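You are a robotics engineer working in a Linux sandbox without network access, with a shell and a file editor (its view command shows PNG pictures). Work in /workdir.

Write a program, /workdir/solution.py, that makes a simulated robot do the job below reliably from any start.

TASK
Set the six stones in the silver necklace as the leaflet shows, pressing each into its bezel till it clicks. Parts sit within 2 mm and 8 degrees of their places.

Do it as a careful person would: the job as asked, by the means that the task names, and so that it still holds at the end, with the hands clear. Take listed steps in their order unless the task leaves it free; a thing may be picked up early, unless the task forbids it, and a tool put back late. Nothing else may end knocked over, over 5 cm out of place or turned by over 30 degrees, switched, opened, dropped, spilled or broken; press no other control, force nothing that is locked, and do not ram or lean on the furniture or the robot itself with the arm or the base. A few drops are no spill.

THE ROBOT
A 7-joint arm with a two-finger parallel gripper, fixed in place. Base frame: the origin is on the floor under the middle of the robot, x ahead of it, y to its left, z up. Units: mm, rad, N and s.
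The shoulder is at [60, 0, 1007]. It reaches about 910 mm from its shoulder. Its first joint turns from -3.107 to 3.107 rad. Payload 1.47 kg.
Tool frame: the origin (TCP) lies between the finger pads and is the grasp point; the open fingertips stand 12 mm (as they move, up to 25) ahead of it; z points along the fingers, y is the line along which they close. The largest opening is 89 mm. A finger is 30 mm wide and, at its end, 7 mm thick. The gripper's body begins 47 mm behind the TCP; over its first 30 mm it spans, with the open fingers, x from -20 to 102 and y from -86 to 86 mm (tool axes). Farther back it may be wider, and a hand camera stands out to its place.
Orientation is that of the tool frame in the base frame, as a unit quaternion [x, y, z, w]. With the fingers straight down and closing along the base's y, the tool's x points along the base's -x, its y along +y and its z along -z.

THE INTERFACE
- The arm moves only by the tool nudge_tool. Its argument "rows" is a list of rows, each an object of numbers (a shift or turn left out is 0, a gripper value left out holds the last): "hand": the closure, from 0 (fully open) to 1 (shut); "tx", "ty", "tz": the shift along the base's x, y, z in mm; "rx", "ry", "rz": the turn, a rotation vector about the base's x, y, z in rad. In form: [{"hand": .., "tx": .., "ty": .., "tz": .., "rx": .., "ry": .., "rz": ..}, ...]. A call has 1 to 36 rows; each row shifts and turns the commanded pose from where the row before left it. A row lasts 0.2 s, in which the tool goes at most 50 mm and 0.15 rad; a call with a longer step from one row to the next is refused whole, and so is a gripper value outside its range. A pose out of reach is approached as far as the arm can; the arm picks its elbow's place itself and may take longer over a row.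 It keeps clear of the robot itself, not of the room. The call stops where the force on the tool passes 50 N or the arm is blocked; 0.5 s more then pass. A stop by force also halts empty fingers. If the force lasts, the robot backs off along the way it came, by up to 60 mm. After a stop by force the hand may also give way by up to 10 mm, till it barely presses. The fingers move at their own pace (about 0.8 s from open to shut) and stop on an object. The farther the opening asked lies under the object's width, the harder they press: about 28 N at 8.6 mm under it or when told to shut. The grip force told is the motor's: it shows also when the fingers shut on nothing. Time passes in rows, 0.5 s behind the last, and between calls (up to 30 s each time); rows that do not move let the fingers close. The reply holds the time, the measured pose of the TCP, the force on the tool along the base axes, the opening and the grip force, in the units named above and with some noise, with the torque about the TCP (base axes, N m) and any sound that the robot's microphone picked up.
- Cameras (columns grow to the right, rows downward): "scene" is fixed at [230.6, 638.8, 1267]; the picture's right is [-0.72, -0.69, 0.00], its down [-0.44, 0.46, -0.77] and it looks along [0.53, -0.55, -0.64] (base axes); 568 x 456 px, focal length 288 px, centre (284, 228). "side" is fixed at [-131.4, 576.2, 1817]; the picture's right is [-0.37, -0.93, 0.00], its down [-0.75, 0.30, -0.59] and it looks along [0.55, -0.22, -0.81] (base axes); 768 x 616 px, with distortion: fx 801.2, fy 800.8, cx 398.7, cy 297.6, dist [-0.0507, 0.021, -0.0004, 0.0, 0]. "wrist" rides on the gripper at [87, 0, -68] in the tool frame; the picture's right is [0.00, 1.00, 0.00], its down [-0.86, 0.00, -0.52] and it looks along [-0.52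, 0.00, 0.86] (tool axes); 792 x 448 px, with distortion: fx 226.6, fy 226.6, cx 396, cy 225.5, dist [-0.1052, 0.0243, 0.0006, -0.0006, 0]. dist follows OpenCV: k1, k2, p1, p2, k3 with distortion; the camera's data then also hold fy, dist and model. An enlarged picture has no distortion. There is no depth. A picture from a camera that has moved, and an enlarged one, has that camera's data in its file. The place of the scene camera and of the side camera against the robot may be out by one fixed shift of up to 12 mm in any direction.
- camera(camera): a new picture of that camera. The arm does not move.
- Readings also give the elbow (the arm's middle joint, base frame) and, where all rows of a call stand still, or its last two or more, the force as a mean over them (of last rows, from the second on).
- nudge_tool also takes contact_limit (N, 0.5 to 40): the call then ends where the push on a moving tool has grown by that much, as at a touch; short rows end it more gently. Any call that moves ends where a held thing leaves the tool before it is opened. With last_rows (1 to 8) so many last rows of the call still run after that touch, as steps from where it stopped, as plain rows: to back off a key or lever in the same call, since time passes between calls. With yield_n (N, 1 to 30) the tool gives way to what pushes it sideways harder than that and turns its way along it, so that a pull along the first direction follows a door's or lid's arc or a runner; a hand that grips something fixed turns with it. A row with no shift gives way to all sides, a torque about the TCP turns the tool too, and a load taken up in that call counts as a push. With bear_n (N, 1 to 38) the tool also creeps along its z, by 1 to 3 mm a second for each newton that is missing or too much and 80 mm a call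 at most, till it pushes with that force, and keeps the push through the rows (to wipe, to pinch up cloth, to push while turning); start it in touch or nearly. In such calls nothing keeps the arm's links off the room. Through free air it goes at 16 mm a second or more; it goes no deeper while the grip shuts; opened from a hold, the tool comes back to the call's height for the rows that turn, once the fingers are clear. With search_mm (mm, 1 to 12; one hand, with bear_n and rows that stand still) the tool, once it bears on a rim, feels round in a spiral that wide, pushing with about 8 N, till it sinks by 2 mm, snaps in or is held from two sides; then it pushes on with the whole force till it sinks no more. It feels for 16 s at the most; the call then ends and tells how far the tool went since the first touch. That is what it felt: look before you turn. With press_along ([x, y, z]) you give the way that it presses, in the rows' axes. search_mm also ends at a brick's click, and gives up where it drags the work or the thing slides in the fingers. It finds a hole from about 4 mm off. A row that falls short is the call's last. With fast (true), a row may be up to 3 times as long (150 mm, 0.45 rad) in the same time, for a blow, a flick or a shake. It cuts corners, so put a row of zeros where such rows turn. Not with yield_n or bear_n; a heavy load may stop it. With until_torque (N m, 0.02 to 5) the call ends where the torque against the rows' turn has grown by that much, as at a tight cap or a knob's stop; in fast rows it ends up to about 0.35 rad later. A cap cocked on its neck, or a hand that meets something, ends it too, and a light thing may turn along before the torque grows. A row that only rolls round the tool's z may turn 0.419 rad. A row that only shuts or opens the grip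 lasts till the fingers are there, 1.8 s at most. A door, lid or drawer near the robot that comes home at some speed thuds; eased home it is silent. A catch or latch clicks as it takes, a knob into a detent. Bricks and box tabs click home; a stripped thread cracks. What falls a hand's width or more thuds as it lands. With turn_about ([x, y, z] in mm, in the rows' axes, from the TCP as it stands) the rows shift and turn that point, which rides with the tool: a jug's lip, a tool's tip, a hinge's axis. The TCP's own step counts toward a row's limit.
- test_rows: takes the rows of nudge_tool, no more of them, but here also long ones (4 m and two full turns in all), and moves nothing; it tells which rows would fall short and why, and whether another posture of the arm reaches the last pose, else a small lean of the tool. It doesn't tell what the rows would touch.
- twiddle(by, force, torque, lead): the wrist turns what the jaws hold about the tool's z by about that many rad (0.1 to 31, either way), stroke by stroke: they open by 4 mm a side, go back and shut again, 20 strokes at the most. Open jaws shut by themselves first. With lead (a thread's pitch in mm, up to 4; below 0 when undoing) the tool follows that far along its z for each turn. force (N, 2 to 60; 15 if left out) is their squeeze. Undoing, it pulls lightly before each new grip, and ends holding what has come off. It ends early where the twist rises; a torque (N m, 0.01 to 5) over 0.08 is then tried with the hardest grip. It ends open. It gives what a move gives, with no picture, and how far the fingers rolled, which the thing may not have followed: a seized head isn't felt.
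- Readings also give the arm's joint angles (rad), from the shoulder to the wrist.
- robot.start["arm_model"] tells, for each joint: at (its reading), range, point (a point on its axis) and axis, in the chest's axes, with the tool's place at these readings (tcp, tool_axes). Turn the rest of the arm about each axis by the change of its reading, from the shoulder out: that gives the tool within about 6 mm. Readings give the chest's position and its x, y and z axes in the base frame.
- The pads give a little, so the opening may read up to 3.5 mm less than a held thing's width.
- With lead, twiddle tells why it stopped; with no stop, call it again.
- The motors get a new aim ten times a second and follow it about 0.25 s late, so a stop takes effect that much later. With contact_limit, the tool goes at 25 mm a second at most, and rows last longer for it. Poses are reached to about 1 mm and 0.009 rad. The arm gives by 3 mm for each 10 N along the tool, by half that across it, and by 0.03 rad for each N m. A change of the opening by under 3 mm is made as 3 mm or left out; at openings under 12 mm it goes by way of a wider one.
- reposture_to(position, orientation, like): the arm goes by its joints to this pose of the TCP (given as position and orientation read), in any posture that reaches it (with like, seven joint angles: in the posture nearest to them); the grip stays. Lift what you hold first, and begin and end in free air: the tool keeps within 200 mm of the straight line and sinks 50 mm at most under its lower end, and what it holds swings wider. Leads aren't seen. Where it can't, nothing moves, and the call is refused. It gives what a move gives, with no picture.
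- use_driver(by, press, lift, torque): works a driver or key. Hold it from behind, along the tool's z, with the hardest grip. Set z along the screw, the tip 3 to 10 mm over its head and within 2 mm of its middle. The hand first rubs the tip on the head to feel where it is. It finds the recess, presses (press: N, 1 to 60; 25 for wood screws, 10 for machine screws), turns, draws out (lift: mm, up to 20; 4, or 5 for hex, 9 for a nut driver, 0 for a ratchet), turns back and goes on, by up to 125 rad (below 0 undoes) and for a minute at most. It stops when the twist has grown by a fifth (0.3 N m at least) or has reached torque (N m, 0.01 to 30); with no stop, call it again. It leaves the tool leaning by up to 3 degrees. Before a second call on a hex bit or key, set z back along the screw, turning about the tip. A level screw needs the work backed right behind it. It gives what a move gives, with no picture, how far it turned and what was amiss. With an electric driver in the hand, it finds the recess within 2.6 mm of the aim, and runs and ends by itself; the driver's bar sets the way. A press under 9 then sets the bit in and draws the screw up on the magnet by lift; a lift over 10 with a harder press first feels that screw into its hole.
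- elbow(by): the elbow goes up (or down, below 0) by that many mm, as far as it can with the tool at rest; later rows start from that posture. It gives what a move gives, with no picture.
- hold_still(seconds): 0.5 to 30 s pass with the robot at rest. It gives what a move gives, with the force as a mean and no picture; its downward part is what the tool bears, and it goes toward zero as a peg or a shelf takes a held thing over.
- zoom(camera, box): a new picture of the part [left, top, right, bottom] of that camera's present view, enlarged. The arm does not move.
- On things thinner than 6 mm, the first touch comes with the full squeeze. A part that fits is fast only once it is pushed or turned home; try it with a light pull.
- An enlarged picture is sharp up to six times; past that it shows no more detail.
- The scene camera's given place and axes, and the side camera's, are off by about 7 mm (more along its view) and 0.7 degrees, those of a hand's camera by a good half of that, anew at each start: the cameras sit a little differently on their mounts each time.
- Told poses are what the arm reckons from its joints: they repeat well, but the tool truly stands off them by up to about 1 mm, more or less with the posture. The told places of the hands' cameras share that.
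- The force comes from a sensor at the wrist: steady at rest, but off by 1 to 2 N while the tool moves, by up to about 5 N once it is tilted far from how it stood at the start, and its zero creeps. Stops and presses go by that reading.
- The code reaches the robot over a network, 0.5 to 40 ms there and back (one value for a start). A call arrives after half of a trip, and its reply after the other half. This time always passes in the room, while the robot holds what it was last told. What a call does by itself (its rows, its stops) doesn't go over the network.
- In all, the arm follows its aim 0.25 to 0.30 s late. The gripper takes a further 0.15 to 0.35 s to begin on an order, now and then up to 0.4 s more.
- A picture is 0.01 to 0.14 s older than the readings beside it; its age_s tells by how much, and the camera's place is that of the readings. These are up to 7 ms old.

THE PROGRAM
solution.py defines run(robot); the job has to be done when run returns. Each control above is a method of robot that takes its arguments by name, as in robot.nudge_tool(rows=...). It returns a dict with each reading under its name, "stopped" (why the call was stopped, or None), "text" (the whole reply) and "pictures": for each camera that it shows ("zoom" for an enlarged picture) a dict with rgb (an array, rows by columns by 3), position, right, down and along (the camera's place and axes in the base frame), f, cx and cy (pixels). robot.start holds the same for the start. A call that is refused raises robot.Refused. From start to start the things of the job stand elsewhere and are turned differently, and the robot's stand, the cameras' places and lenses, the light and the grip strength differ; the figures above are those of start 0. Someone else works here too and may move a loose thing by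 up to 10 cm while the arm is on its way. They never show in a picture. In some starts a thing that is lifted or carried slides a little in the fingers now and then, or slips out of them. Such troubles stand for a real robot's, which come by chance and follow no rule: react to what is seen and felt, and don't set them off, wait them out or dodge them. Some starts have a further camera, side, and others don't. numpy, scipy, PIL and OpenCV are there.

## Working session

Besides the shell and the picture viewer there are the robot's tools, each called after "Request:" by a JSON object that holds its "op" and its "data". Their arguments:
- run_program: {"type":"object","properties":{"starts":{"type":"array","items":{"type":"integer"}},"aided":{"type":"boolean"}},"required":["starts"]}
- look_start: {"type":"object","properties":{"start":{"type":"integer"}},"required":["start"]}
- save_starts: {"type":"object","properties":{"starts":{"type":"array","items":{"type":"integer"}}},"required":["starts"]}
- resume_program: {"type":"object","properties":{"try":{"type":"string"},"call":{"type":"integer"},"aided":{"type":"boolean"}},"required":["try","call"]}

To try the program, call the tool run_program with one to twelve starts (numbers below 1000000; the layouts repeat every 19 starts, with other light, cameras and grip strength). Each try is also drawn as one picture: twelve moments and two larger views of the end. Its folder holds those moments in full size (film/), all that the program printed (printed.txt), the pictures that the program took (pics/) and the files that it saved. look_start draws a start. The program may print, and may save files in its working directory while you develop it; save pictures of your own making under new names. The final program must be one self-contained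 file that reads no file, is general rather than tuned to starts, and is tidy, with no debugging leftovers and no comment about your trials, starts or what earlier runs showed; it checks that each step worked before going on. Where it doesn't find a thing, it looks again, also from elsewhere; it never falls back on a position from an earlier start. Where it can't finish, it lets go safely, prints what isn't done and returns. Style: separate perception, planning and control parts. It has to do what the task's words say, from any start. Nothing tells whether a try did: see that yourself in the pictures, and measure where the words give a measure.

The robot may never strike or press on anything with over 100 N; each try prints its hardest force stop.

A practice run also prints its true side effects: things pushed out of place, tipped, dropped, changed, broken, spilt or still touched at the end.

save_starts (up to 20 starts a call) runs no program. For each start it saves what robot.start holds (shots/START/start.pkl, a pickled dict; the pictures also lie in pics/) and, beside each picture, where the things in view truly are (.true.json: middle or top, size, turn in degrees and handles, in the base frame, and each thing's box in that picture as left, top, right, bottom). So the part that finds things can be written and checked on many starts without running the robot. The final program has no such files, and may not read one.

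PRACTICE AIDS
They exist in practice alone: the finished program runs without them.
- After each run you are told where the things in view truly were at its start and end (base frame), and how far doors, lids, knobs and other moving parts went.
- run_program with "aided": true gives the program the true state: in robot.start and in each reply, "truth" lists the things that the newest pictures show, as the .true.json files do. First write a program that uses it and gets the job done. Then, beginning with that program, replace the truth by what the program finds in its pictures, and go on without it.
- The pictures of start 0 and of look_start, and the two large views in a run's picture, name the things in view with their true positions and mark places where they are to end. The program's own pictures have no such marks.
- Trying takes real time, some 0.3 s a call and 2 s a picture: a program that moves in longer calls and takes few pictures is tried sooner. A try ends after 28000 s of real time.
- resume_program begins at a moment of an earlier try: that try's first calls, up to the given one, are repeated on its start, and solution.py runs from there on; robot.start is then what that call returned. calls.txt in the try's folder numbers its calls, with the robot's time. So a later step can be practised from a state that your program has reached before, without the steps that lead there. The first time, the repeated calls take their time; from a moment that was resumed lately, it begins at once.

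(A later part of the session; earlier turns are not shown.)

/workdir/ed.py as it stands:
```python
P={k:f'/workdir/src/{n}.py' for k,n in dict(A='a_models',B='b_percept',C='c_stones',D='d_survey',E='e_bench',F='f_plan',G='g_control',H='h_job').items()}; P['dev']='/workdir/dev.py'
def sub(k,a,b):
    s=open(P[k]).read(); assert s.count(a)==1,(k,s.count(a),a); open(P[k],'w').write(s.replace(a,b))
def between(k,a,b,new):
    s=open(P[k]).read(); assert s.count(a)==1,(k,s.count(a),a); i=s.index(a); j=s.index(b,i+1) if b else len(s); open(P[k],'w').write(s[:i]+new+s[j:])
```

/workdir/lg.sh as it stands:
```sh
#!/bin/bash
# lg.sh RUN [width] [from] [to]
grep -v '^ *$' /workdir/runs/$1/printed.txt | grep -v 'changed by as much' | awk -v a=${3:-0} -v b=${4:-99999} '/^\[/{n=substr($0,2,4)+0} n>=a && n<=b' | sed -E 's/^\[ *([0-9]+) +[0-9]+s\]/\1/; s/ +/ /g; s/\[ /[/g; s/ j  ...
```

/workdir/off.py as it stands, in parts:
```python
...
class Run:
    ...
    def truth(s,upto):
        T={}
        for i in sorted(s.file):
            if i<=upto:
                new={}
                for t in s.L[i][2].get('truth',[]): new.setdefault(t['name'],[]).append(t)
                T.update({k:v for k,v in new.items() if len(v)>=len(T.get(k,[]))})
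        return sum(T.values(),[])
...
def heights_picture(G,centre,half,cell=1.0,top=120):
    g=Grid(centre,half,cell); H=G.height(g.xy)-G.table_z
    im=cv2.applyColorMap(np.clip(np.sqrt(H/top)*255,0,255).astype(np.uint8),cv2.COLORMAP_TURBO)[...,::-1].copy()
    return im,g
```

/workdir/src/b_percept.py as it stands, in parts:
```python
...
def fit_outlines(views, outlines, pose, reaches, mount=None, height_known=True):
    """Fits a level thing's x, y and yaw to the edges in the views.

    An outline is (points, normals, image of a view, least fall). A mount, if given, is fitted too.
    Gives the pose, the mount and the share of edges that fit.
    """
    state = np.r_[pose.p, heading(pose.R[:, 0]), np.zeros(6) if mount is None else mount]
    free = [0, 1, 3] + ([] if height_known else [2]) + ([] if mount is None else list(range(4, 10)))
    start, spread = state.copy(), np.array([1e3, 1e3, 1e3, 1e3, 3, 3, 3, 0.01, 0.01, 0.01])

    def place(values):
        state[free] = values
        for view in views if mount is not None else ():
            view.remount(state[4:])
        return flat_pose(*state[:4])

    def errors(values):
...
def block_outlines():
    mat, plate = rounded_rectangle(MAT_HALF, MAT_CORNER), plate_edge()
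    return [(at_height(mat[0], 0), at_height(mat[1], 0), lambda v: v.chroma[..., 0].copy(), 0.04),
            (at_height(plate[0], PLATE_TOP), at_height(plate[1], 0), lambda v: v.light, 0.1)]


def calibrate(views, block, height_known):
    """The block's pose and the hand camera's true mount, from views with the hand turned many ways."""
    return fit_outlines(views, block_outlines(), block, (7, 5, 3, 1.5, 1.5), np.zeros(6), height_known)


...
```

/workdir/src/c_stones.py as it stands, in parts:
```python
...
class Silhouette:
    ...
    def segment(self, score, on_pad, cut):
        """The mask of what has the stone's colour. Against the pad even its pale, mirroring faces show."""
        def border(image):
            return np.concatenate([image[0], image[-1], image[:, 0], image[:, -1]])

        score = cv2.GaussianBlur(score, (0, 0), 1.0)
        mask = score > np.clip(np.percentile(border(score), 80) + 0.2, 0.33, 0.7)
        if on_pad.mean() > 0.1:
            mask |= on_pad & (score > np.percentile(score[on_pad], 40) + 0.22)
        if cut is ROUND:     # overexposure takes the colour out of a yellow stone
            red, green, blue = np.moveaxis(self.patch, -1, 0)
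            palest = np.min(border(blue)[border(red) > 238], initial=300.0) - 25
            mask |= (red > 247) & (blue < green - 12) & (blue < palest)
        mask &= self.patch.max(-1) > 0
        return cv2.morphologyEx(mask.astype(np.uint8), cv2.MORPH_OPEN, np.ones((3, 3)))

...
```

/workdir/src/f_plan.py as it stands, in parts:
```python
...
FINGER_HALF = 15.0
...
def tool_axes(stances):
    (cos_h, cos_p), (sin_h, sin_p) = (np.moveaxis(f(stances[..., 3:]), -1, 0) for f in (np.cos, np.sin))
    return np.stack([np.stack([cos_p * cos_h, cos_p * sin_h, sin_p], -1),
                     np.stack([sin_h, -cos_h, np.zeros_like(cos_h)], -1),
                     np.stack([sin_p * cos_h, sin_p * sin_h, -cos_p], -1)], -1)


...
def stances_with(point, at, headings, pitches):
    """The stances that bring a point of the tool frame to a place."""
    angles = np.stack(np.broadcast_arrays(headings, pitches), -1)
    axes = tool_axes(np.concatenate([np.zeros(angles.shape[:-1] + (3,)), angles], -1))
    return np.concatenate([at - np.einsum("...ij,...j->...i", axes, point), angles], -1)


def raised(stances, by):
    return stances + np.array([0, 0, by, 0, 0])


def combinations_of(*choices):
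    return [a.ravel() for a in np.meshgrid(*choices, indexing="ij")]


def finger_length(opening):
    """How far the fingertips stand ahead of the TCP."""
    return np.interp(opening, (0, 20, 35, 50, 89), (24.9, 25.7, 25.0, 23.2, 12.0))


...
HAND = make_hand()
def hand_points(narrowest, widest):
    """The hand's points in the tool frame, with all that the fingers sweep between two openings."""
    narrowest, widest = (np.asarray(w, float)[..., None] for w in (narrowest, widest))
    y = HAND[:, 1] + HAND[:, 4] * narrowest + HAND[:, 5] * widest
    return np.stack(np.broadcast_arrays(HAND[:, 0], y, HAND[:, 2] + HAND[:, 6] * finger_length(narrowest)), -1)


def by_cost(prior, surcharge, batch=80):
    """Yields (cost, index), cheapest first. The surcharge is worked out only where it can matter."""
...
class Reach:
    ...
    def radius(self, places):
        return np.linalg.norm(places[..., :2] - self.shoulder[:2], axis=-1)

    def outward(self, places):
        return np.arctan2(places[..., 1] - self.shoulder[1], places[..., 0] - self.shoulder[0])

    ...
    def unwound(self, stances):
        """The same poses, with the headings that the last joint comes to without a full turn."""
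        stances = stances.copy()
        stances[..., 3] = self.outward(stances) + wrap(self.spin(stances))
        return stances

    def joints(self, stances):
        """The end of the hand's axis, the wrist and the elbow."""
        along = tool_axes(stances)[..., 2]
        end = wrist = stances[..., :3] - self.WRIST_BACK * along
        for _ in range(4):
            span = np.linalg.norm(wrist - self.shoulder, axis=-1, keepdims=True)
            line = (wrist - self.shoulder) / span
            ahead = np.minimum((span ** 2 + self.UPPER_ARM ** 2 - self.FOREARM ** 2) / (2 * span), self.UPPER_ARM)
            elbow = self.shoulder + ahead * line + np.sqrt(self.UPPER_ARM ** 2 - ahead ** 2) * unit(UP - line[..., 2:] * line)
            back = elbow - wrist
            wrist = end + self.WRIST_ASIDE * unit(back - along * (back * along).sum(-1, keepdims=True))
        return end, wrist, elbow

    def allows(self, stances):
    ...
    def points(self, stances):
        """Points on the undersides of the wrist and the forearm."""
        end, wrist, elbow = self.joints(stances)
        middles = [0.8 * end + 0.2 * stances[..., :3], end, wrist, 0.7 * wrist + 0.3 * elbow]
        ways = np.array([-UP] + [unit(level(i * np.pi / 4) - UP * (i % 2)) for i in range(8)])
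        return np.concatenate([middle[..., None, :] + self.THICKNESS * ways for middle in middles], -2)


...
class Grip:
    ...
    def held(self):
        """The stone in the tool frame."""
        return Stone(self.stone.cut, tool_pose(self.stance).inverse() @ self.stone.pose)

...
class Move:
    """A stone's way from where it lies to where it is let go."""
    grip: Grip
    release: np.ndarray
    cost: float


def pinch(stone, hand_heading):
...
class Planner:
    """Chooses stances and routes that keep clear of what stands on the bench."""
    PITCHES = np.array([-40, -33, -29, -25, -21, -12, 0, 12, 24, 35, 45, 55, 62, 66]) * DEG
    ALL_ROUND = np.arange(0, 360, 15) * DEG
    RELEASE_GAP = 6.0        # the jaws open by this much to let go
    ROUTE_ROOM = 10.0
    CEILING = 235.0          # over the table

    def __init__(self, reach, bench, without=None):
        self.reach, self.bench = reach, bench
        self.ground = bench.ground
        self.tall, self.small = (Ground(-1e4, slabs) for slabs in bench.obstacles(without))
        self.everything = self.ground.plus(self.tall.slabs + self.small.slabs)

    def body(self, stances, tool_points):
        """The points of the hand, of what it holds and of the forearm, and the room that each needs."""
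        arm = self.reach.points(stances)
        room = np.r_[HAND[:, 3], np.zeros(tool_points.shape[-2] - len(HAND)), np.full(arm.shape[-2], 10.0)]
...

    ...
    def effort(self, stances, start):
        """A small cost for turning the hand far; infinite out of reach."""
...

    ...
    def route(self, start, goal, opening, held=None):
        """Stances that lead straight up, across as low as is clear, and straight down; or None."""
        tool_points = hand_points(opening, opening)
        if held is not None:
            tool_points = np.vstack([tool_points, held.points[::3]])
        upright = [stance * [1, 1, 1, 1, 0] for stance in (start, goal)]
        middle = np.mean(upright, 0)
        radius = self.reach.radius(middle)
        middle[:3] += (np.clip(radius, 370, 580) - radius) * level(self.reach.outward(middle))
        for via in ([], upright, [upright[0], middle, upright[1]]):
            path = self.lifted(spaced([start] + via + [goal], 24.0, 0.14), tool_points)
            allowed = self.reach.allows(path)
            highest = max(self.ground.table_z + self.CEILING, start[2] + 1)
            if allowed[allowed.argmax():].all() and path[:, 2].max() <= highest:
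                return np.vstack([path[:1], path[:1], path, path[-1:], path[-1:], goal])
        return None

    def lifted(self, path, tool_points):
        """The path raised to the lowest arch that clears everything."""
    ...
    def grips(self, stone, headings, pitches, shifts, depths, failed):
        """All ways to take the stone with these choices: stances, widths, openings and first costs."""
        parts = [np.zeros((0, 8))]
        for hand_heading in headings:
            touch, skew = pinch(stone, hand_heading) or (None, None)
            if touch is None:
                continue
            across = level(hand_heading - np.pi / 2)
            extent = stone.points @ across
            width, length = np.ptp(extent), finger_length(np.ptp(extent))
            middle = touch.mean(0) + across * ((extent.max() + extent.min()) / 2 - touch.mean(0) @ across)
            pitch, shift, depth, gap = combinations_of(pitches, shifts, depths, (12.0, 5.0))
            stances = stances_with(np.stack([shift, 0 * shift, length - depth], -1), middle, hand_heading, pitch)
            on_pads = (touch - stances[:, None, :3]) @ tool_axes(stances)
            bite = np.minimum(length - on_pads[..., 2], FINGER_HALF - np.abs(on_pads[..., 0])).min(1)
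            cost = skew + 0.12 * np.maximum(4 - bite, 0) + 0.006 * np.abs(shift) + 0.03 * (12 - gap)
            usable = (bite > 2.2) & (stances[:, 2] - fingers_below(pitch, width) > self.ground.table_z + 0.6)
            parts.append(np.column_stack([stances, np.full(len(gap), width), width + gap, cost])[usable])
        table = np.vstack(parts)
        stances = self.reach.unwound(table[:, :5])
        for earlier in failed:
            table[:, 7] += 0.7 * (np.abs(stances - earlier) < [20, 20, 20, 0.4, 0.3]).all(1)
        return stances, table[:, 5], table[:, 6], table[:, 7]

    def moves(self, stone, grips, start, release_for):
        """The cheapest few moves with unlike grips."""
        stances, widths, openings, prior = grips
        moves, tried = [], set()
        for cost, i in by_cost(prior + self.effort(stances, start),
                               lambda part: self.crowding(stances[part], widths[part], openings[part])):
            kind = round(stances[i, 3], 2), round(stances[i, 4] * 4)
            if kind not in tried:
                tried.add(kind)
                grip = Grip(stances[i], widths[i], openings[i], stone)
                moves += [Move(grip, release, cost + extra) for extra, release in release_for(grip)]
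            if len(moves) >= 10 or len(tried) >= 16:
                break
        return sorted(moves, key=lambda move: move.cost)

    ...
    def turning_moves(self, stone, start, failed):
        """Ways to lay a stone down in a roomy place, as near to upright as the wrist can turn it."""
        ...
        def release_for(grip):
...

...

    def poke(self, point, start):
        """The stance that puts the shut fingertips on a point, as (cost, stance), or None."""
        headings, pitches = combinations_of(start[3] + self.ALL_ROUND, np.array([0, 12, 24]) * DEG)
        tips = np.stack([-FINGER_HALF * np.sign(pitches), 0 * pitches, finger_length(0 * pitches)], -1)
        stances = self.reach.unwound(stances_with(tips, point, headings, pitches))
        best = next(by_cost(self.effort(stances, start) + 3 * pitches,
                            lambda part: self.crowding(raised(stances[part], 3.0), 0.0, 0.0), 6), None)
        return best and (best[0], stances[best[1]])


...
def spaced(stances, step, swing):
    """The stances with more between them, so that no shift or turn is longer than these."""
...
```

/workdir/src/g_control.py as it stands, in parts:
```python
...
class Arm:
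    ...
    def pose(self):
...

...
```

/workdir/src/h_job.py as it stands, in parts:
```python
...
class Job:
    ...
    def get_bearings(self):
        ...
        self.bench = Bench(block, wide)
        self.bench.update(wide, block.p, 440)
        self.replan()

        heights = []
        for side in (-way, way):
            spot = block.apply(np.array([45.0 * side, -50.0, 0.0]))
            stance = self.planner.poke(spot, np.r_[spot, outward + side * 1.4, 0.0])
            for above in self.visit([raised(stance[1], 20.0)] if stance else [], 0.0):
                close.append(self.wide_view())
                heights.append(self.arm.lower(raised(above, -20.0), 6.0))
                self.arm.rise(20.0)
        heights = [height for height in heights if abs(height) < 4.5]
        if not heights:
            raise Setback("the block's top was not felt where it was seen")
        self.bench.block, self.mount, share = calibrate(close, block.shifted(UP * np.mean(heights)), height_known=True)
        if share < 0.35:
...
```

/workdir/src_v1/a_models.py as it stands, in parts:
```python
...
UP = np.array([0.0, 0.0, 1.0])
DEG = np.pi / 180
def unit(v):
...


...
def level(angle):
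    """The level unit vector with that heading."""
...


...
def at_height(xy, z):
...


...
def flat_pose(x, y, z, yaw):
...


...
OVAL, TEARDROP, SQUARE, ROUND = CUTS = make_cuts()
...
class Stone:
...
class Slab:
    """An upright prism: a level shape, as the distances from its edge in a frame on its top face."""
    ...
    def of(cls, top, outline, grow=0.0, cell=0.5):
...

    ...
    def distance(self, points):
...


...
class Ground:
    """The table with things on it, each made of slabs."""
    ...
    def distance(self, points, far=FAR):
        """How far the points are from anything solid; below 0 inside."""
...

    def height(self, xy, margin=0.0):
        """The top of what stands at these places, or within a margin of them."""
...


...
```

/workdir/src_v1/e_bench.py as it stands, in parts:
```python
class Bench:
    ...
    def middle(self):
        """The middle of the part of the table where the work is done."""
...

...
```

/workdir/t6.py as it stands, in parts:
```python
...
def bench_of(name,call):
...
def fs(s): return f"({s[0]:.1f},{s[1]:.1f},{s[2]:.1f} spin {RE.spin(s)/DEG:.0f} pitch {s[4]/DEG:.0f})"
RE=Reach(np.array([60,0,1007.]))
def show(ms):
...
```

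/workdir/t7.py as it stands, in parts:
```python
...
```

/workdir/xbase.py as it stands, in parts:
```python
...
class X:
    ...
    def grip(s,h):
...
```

```bash
cd /workdir && python3 t7.py 2>&1 | tail -16; ./lg.sh 016_start0 170 55 112 | head -40
```

```text
546
0.1512289409999994
2456 80
-165  -5   -4   -8  -11  -14    .    .    .    . 
-150  -7   -2   -2   -4    .    .    .    .    . 
 -30 -17   -9  -12  -11* -13*   .    .    .    . 
 -15  -5    1   -4  -11* -10   -9  -11  -12    . 
   0  -7   -0   -1   -8* -11  -12  -12  -13    . 
  15  -8   -4   -3   -8* -12    .    .    .    . 
  30  -2   -2   -3   -8*   .    .    .    .    . 
 150 -11    2    1  -17  -26    .    .    .    . 
 165  -4    1   -3  -12  -21  -29  -33  -36  -38 
60 update n4 r200 pad [652. 269.] y(532,217)0.70 b(674,133)0.34 b(760,317)0.79 g(668,353)0.77 g(616,189)0.71 r(658,217)0.70 y(600,231)0.69 r(722,179)0.34 
60 fit_stone n4 blue oval [760.8 319.68 736.02] tilt 179 yaw -59.7 misfit 0.05 lead 3.6 | truth d=[-0.2 -0.32 0.02] tilt 180 yaw 120.0 
60 turning_moves 10 costs [2.83 2.9 2.93 2.93 3.19] 
61 choose cost 2.83 grip (751.5,319.6,761.6 spin 156 pitch -21) w 30.0/35.0 held [0.46 -0.01 27.25] -> (489.1,266.1,754.7 spin 88 pitch 62) tilt 96 fall -0.1 
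66 lower short -1.02 off [-0.56 0.16] 
68 grasp want 30.0 got 22.8 force 4.3 
blue oval: the fingers did not close on the stone
71 route NONE (751.4,319.9,785.8 spin 156 pitch -21) -> (692.6,317.0,856.5 spin -26 pitch 0) 
71 route NONE (751.4,319.9,785.8 spin 156 pitch -21) -> (691.0,297.2,856.5 spin 0 pitch 0) 
71 route NONE (751.4,319.9,785.8 spin 156 pitch -21) -> (694.5,267.4,856.5 spin 28 pitch 0) 
71 route NONE (751.4,319.9,785.8 spin 156 pitch -21) -> (684.3,284.8,856.5 spin -14 pitch 0) 
71 route NONE (751.4,319.9,785.8 spin 156 pitch -21) -> (711.1,235.4,856.5 spin 51 pitch 0) 
71 route NONE (751.4,319.9,785.8 spin 156 pitch -21) -> (664.4,314.9,856.5 spin -37 pitch 0) 
84 fit_block n3 d=[1.02 1.3 0. ] dyaw -0.24 share 0.19 
84 update n3 r60 pad [652. 269.] y(532,217)0.70 b(674,133)0.34 g(668,353)0.77 g(616,189)0.71 r(658,217)0.70 y(600,231)0.69 r(722,179)0.34 b(766,317)0.79 
84 fit_stone n3 blue oval [764.5 319.75 736. ] tilt 178 yaw 137.8 misfit 0.06 lead inf | truth d=[-0.5 -0.25 0. ] tilt 180 yaw 138.0 
84 turning_moves 10 costs [2.95 2.96 3.05 3.06 3.16] 
85 choose cost 2.95 grip (753.6,325.2,758.3 spin -52 pitch 55) w 24.0/36.0 held [-11.27 -0.1 22.81] -> (487.6,268.1,759.1 spin -92 pitch -33) tilt 93 fall 0.8 
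89 stone_is_there NO 
blue oval: the stone is no longer where it was
109 update n4 r200 pad [651. 268.] y(532,217)0.70 b(674,133)0.34 g(616,189)0.71 y(600,231)0.69 r(722,179)0.34 b(744,381)0.80 g(668,353)0.77 r(658,219)0.70 
109 fit_stone n4 blue oval [741.93 382.29 736.02] tilt 179 yaw -43.5 misfit 0.06 lead inf | truth d=[-0.07 -0.71 0.02] tilt 180 yaw 136.0 
109 turning_moves 10 costs [2.14 2.2 2.3 2.48 2.69] 
109 route NONE (638.2,265.2,856.3 spin 105 pitch -0) -> (731.9,371.8,760.3 spin -162 pitch -29) 
109 route NONE (638.2,265.2,856.3 spin 105 pitch -0) -> (735.6,370.6,760.1 spin -147 pitch -21) 
109 route NONE (735.6,370.6,760.1 spin -147 pitch -21) -> (482.7,267.7,755.9 spin 88 pitch 66) 
109 route NONE (638.2,265.2,856.3 spin 105 pitch -0) -> (734.9,369.3,759.8 spin -147 pitch -25) 
109 route NONE (734.9,369.3,759.8 spin -147 pitch -25) -> (524.5,274.0,757.4 spin 89 pitch 62) 
109 route NONE (638.2,265.2,856.3 spin 105 pitch -0) -> (739.0,370.0,760.1 spin -132 pitch -25) 
109 route NONE (739.0,370.0,760.1 spin -132 pitch -25) -> (524.7,273.7,756.2 spin 89 pitch 62) 
110 choose cost 2.69 grip (734.7,369.0,757.9 spin 33 pitch 55) w 31.5/43.5 held [-9.28 0.02 24.95] -> (502.9,311.4,758.8 spin 85 pitch -29) tilt 97 fall 0.0 
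```

View /workdir/runs/016_start1/film.png

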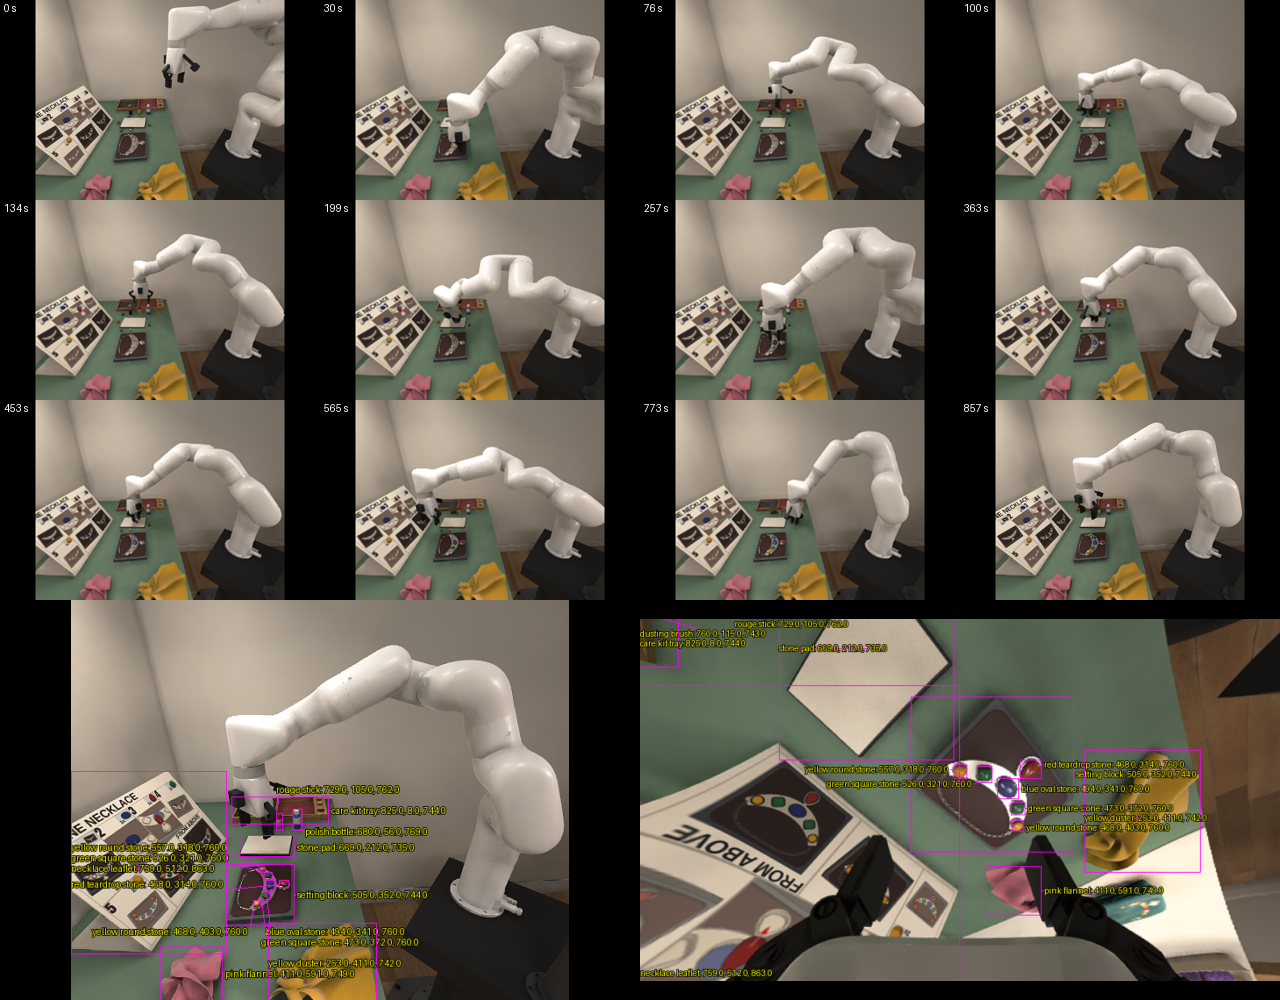

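```bash
cd /workdir && cp -r src src_v2 && cat > e10.py <<'E'
from ed import *
# ---- perception
sub('C',"mask |= (red > 247) & (blue < green - 12) & (blue < palest)","mask |= ~on_pad & (red > 247) & (blue < green - 12) & (blue < palest)")
sub('B',"np.array([1e3, 1e3, 1e3, 1e3, 3, 3, 3, 0.01, 0.01, 0.01])","np.array([1e3, 1e3, 1e3, 1e3, 3, 3, 5, 0.01, 0.01, 0.01])")
sub('B',"""    return fit_outlines(views, block_outlines(), block, (7, 5, 3, 1.5, 1.5), np.zeros(6), height_known)
""","""    mat, plate = block_outlines()
    block, mount, _ = fit_outlines(views, [mat], block, (14, 9, 5), np.zeros(6), height_known)
    return fit_outlines(views, [mat, plate], block, (4, 3, 1.5, 1.5), mount, height_known)
""")
sub('B',"start, spread = state.copy(), np.array","start, spread = np.r_[state[:4], np.zeros(6)], np.array")
# ---- planning
sub('F',"""            ahead = np.minimum((span ** 2 + self.UPPER_ARM ** 2 - self.FOREARM ** 2) / (2 * span), self.UPPER_ARM)
            elbow = self.shoulder + ahead * line + np.sqrt(self.UPPER_ARM ** 2 - ahead ** 2) * unit(UP - line[..., 2:] * line)
""","""            ahead = (span ** 2 + self.UPPER_ARM ** 2 - self.FOREARM ** 2) / (2 * span)
            rise = np.sqrt(np.maximum(self.UPPER_ARM ** 2 - ahead ** 2, 0))
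            elbow = self.shoulder + ahead * line + rise * unit(UP - line[..., 2:] * line)
""")
sub('F',"""            cost = skew + 0.12 * np.maximum(4 - bite, 0) + 0.006 * np.abs(shift) + 0.03 * (12 - gap)
""","""            overhang = np.abs(((stone.pose.p - stances[:, :3]) * tool_axes(stances)[..., 0]).sum(1)) - 12.0
            cost = (skew + 0.12 * np.maximum(4 - bite, 0) + 0.2 * np.maximum(overhang, 0) + 0.006 * np.abs(shift)
                    + 0.03 * (12 - gap))
""")
E
python3 e10.py && cat > t9.py <<'E'
from t6 import *
r,b=bench_of('016_start0',60); P=Planner(RE,b)
def st(x,y,z,s,p): a=np.array([x,y,z,0,p*DEG]); a[3]=RE.outward(a)+s*DEG; return a
for a,g in ((st(751.4,319.9,785.8,156,-21),st(692.6,317.0,856.5,-26,0)),(st(735.6,370.6,760.1,-147,-21),st(482.7,267.7,755.9,88,66))):
    upright=[s*[1,1,1,1,0] for s in (a,g)]; middle=np.mean(upright,0); radius=RE.radius(middle); middle[:3]+=(np.clip(radius,370,580)-radius)*level(RE.outward(middle))
    for via in ([],upright,[upright[0],middle,upright[1]]):
        path=P.lifted(spaced([a]+via+[g],24.,.14),hand_points(30,30)); e,w,el=RE.joints(path)
        print(''.join('.' if k else 'X' for k in RE.allows(path)),path[:,2].max().round(),np.linalg.norm(w-RE.shoulder,axis=1).max().round())
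E
python3 t9.py
```

```text
.....XXXXXXXXXXXXXXXXXX. 856.0 683.0
.XXXXXXXXXXXXXXXXXXXXXXXX... 856.0 687.0
.XXXXXX...................... 856.0 687.0
....XX...........XXXXXXXXXXX..... 792.0 643.0
.XXXXXXXXX................................. 790.0 695.0
.XXXXXXX................................... 790.0 695.0
```

```bash
cd /workdir && cat > e11.py <<'E'
from ed import *
sub('F',"""    def joints(self, stances):""","""    def eased(self, stance):
        \"\"\"The stance, shifted toward or away from the robot to where the hand can turn any way.\"\"\"
        radius = self.radius(stance)
        return stance + np.r_[(np.clip(radius, 390, 580) - radius) * level(self.outward(stance)), 0, 0]

    def joints(self, stances):""")
between('F',"        upright = [stance * [1, 1, 1, 1, 0] for stance in (start, goal)]","            path = self.lifted(","""        def upright(stance):
            return stance * [1, 1, 1, 1, 0]

        first, last = self.reach.eased(start), self.reach.eased(goal)
        middle = self.reach.eased(upright(first + last) / 2)
        for via in ([], [upright(start), upright(goal)], [first, last], [upright(start), middle, upright(goal)],
                    [first, upright(first), middle, upright(last), last]):
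""")
sub('F',"            tool_points = np.vstack([tool_points, held.points[::3]])\n","            tool_points = np.vstack([tool_points, held.points[::3]])\n\n")
E
python3 e11.py && cat > t9.py <<'E'
from t6 import *
r,b=bench_of('016_start0',60); P=Planner(RE,b)
def st(x,y,z,s,p): a=np.array([x,y,z,0,p*DEG]); a[3]=RE.outward(a)+s*DEG; return a
for a,g in ((st(751.4,319.9,785.8,156,-21),st(692.6,317.0,856.5,-26,0)),(st(735.6,370.6,760.1,-147,-21),st(482.7,267.7,755.9,88,66)),(st(638.2,265.2,856.3,105,0),st(731.9,371.8,760.3,-162,-29)),(st(592.1,311.1,857,106,0),st(666.4,445.1,757.8,-59,55)),(st(349.4,-160.8,796.5,91,0),st(328.8,-81.2,788.2,-96,12))):
    c=time.process_time(); p=P.route(a,g,40); print(None if p is None else (len(p),p[:,2].max().round()),round(time.process_time()-c,2))
E
python3 t9.py
```

```text
(43, np.float64(856.0)) 0.11
(57, np.float64(793.0)) 0.35
None 0.32
(44, np.float64(857.0)) 0.27
(36, np.float64(796.0)) 0.15
```

```bash
cd /workdir && cat > sstat.py <<'E'
import re,sys,glob
import numpy as np
rows=[]
for pre in sys.argv[1:]:
  for d in sorted(glob.glob(f'/workdir/runs/{pre}_start*')):
    for l in open(d+'/printed.txt'):
        if ' update ' in l: S=[(m[1],float(m[2]),float(m[3]),float(m[4])) for m in re.finditer(r'(\w)\((-?\d+),(-?\d+)\)(\S+)',l)]
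        m=re.search(r'fit_stone n(\d) (\w+) \w+ \[(.*?)\] tilt (\d+) yaw \S+ misfit (\S+) lead (\S+)',l)
        if m:
            p=np.array(m[3].split(),float); s=[k[3] for k in S if k[0]==m[2][0] and np.hypot(k[1]-p[0],k[2]-p[1])<15]
            rows.append((max(s,default=0),f"{d.split('/')[-1]}{l[1:5]} n{m[1]} {m[2]} t{m[4]} m{m[5]} l{m[6]} z{p[2]:.0f} {'T' if 'truth' in l else 'false'}"))
rows.sort(); print(len(rows)); [print(*r) for r in rows[:16]]; print([r for r in rows[16:] if 'false' in r[1]])
E
python3 sstat.py 015 016
```

```text
209
0 016_start0 203 n4 blue t177 m0.41 l1.0 z736 false
0.45 016_start7 207 n4 green t97 m0.33 l1.1 z749 T
0.47 016_start7 265 n4 green t165 m0.34 l1.0 z746 T
0.52 016_start1 266 n4 red t87 m0.10 l2.3 z749 T
0.55 016_start7 134 n4 red t0 m0.07 linf z746 T
0.56 016_start1 298 n4 red t0 m0.08 l3.4 z746 T
0.6 016_start15 147 n4 blue t0 m0.11 linf z747 T
0.61 016_start1 233 n4 red t178 m0.03 l6.5 z746 T
0.61 016_start12 343 n4 green t0 m0.22 l1.4 z746 T
0.61 016_start2 203 n4 green t88 m0.11 l2.1 z739 T
0.61 016_start8 175 n4 red t0 m0.18 linf z746 T
0.63 015_start2 241 n4 green t86 m0.15 l2.3 z739 T
0.63 016_start7 225 n4 green t0 m0.15 l1.9 z746 T
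0.64 015_start0 149 n4 yellow t96 m0.32 l1.1 z738 T
0.64 015_start0 203 n4 yellow t91 m0.28 l1.2 z737 T
0.64 016_start17 269 n4 green t0 m0.22 l1.5 z746 T
[]
```

```bash
cd /workdir && cat > e12.py <<'E'
from ed import *
# ---- planner: risk of a move, drags
sub('F',"""    release: np.ndarray
    cost: float
""","""    release: np.ndarray
    cost: float
    crowding: float          # the part of the cost that comes from things near the hand
""")
sub('F',"""        moves, tried = [], set()
        for cost, i in by_cost(prior + self.effort(stances, start),
                               lambda part: self.crowding(stances[part], widths[part], openings[part])):
""","""        prior = prior + self.effort(stances, start)
        moves, tried = [], set()
        for cost, i in by_cost(prior, lambda part: self.crowding(stances[part], widths[part], openings[part])):
""")
sub('F',"moves += [Move(grip, release, cost + extra) for extra, release in release_for(grip)]","moves += [Move(grip, release, cost + extra, cost - prior[i]) for extra, release in release_for(grip)]")
sub('F',"""    def poke(self, point, start):
        \"\"\"The stance that puts the shut fingertips on a point, as (cost, stance), or None.\"\"\"
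        headings, pitches = combinations_of(start[3] + self.ALL_ROUND, np.array([0, 12, 24]) * DEG)
        tips = np.stack([-FINGER_HALF * np.sign(pitches), 0 * pitches, finger_length(0 * pitches)], -1)
        stances = self.reach.unwound(stances_with(tips, point, headings, pitches))
        best = next(by_cost(self.effort(stances, start) + 3 * pitches,
                            lambda part: self.crowding(raised(stances[part], 3.0), 0.0, 0.0), 6), None)
        return best and (best[0], stances[best[1]])
""","""    # ---- Work with the shut fingertips ----

    def fingertips_on(self, point, start, pitches):
        \"\"\"The stances that put the lowest part of the shut fingertips on a point.\"\"\"
        headings, pitches = combinations_of(start[3] + self.ALL_ROUND, np.array(pitches) * DEG)
        tips = np.stack([-FINGER_HALF * np.sign(pitches), 0 * pitches, finger_length(0 * pitches)], -1)
        return self.reach.unwound(stances_with(tips, point, headings, pitches))

    def poke(self, point, start):
        \"\"\"The best stance for pressing on a point, or None.\"\"\"
        stances = self.fingertips_on(point, start, (0, 12, 24))
        best = next(by_cost(self.effort(stances, start) + 3 * stances[:, 4],
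                            lambda part: self.crowding(raised(stances[part], 3.0), 0.0, 0.0), 6), None)
        return best and stances[best[1]]

    def drags(self, stone, start):
        \"\"\"Yields ways to slide a stone out of a tight place, as (first stance, last stance, crowding).\"\"\"
        top = at_height(stone.pose.p, stone.points[:, 2].max())
        stances = self.fingertips_on(top, start, (0, 12, 18, 24, 35))
        shifts = self.DRAG_LENGTH * np.array([level(angle) for angle in self.ALL_ROUND])
        track = top + shifts[:, None] * np.linspace(0.35, 1.0, 5)[:, None]
        free = self.everything.height(track, 0.7 * stone.cut.radius).max(1) < stone.points[:, 2].min() + 2.0
        cramp = -0.03 * self.tall.distance(top + shifts, far=100.0) + 0.01 * np.abs(self.reach.radius(top + shifts) - 500)
        stance, way = combinations_of(np.arange(len(stances)), np.nonzero(free)[0])
        first, last = stances[stance], stances[stance] + np.pad(shifts, ((0, 0), (0, 2)))[way]
        prior = self.effort(first, start) + self.effort(last, start) + cramp[way] + first[:, 4]

        def crowding(part):
            return self.crowding(np.linspace(first[part], last[part], 3), 0.0, 0.0).max(0)

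        for cost, i in by_cost(prior, crowding, 40):
            yield first[i], last[i], cost - prior[i]
""")
sub('F',"    ROUTE_ROOM = 10.0\n","    DRAG_LENGTH = 40.0\n    ROUTE_ROOM = 10.0\n")
sub('F',"PITCHES = np.array([-40, -33, -29, -25, -21, -12, 0, 12, 24, 35, 45, 55, 62, 66]) * DEG","PITCHES = np.array([-40, -33, -29, -25, -21, -12, 0, 12, 18, 24, 35, 45, 55, 62, 66]) * DEG")
sub('H',"[raised(stance[1], 20.0)] if stance else []","[] if stance is None else [raised(stance, 20.0)]")
E
python3 e12.py && cat > t7.py <<'E'
from t6 import *
for name,call,st in (('016_start1',129,Stone(OVAL,flat_pose(818.7,199,736.25,96.3*DEG))),):
    r,b=bench_of(name,call); P=Planner(RE,b,st); start=np.r_[st.pose.p+UP*150,0.5,0]
    c=time.process_time(); ms=P.turning_moves(st,start,[]); print(time.process_time()-c,[round(m.crowding,2) for m in ms]); show(ms[:3])
    c=time.process_time()
    for a,z,k in itertools.islice(P.drags(st,start),5): print(fs(a),fs(z),round(k,2),round(time.process_time()-c,1))
    print([ (t['name'],t['centre']) for t in r.truth(call) if t['name'].split()[-1] in('brush','stick','bottle')])
E
python3 t7.py; grep -n 'fit_stone.*green' runs/016_start6/printed.txt | cut -c1-150
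```

```text
0.3277374939999973 [np.float64(2.83), np.float64(3.32)]
cost 3.48 grip (821.5,200.1,761.0 spin 7 pitch 18) w 31.5/43.5 held [-10.46   0.    22.59] -> (650.6,202.9,771.0 spin 86 pitch 18) tilt 0 fall -2.7
cost 4.38 grip (817.8,198.4,760.5 spin 22 pitch 18) w 30.0/35.0 held [-6.46  0.   23.36] -> (651.7,199.0,770.5 spin 86 pitch 18) tilt 0 fall -2.1
(821.3,201.5,771.6 spin 29 pitch 24) (801.3,236.1,771.6 spin 26 pitch 24) 1.77 0.3
(821.3,201.5,771.6 spin 29 pitch 24) (810.9,240.1,771.6 spin 26 pitch 24) 1.77 0.3
(821.3,201.5,771.6 spin 29 pitch 24) (821.3,241.5,771.6 spin 26 pitch 24) 1.77 0.3
(821.8,200.7,771.6 spin 14 pitch 24) (811.5,239.4,771.6 spin 11 pitch 24) 2.55 0.3
(821.8,200.7,771.6 spin 14 pitch 24) (821.8,240.7,771.6 spin 11 pitch 24) 2.55 0.3
[('polish bottle', [680.0, 56.0, 769.0]), ('rouge stick', [729.0, 105.0, 762.0]), ('dusting brush', [778.0, 155.0, 773.0])]
38:[ 139  296s] fit_stone n4 green square [ 595.56 -171.55  736.16] tilt 179 yaw -38.2 misfit 0.04 lead 5.6 | truth d=[-0.44  0.45  0.16] tilt 180 yaw
45:[ 171  351s] fit_stone n4 green square [ 631.5  -180.09  738.7 ] tilt 90 yaw -1.8 misfit 0.05 lead 4.7 | truth d=[-0.5  -0.09 -0.3 ] tilt 90 yaw -1
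52:[ 203  410s] fit_stone n4 green square [ 630.55 -175.75  736.15] tilt 0 yaw 44.8 misfit 0.07 lead 2.2 | truth d=[-0.45  0.25  0.15] tilt 0 yaw -45.
67:[ 242  482s] fit_stone n4 green square [ 434.6  -269.14  738.85] tilt 88 yaw -15.1 misfit 0.17 lead 1.7 | truth d=[-0.4   0.86 -0.15] tilt 90 yaw 1
74:[ 275  552s] fit_stone n4 green square [ 625.36 -198.17  736.15] tilt 0 yaw 46.6 misfit 0.06 lead 3.0 | truth d=[-0.64  0.83  0.15] tilt 0 yaw -44.
```

```bash
cd /workdir && cat >> t7.py <<'E'
    D={'polish bottle':(16,78),'rouge stick':(11,64),'dusting brush':(13.5,86)}
    true=Ground(-1e4,[Slab.of(flat_pose(*t['centre'][:2],730+D[t['name']][1],0),ROUND.outline/8*D[t['name']][0]) for t in r.truth(call) if t['name'] in D])
    def cl(s,a,b):
        pts,room=P.body(s,hand_points(a,b)); d=true.distance(pts)-room; e=P.tall.distance(pts)-room; return d.min().round(1),e.min().round(1),HAND[d.argmin(),:4]
    for m in ms: print(cl(m.grip.stance,m.grip.width,m.grip.opening))
    for a,z,k in itertools.islice(P.drags(st,start),4): print(cl(a,0,0),cl(z,0,0))
    im,g=heights_picture(P.everything,st.pose.p,110,0.5); cv2.circle(im,tuple(int(v) for v in (np.array([778,155])-g.corner)/.5),27,(255,255,255),1); cv2.imwrite('v/m.png',im[::-1,:,::-1])
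E
python3 t7.py | tail -6
```

```text
(np.float64(-3.3), np.float64(-3.6), array([-24.,  29., -61.,   5.]))
(np.float64(-1.5), np.float64(-4.5), array([-24. ,  17.5, -61. ,   5. ]))
(np.float64(-1.1), np.float64(-1.4), array([-24.,   6., -61.,   5.])) (np.float64(7.8), np.float64(3.2), array([-24. ,  40.5, -61. ,   5. ]))
(np.float64(-1.1), np.float64(-1.4), array([-24.,   6., -61.,   5.])) (np.float64(9.7), np.float64(4.7), array([-56.,  18., -86.,   4.]))
(np.float64(-1.1), np.float64(-1.4), array([-24.,   6., -61.,   5.])) (np.float64(7.6), np.float64(1.7), array([-56.,  18., -86.,   4.]))
(np.float64(-3.3), np.float64(-3.1), array([-24. ,  17.5, -61. ,   5. ])) (np.float64(5.5), np.float64(2.9), array([-24.,  52., -61.,   5.]))
```

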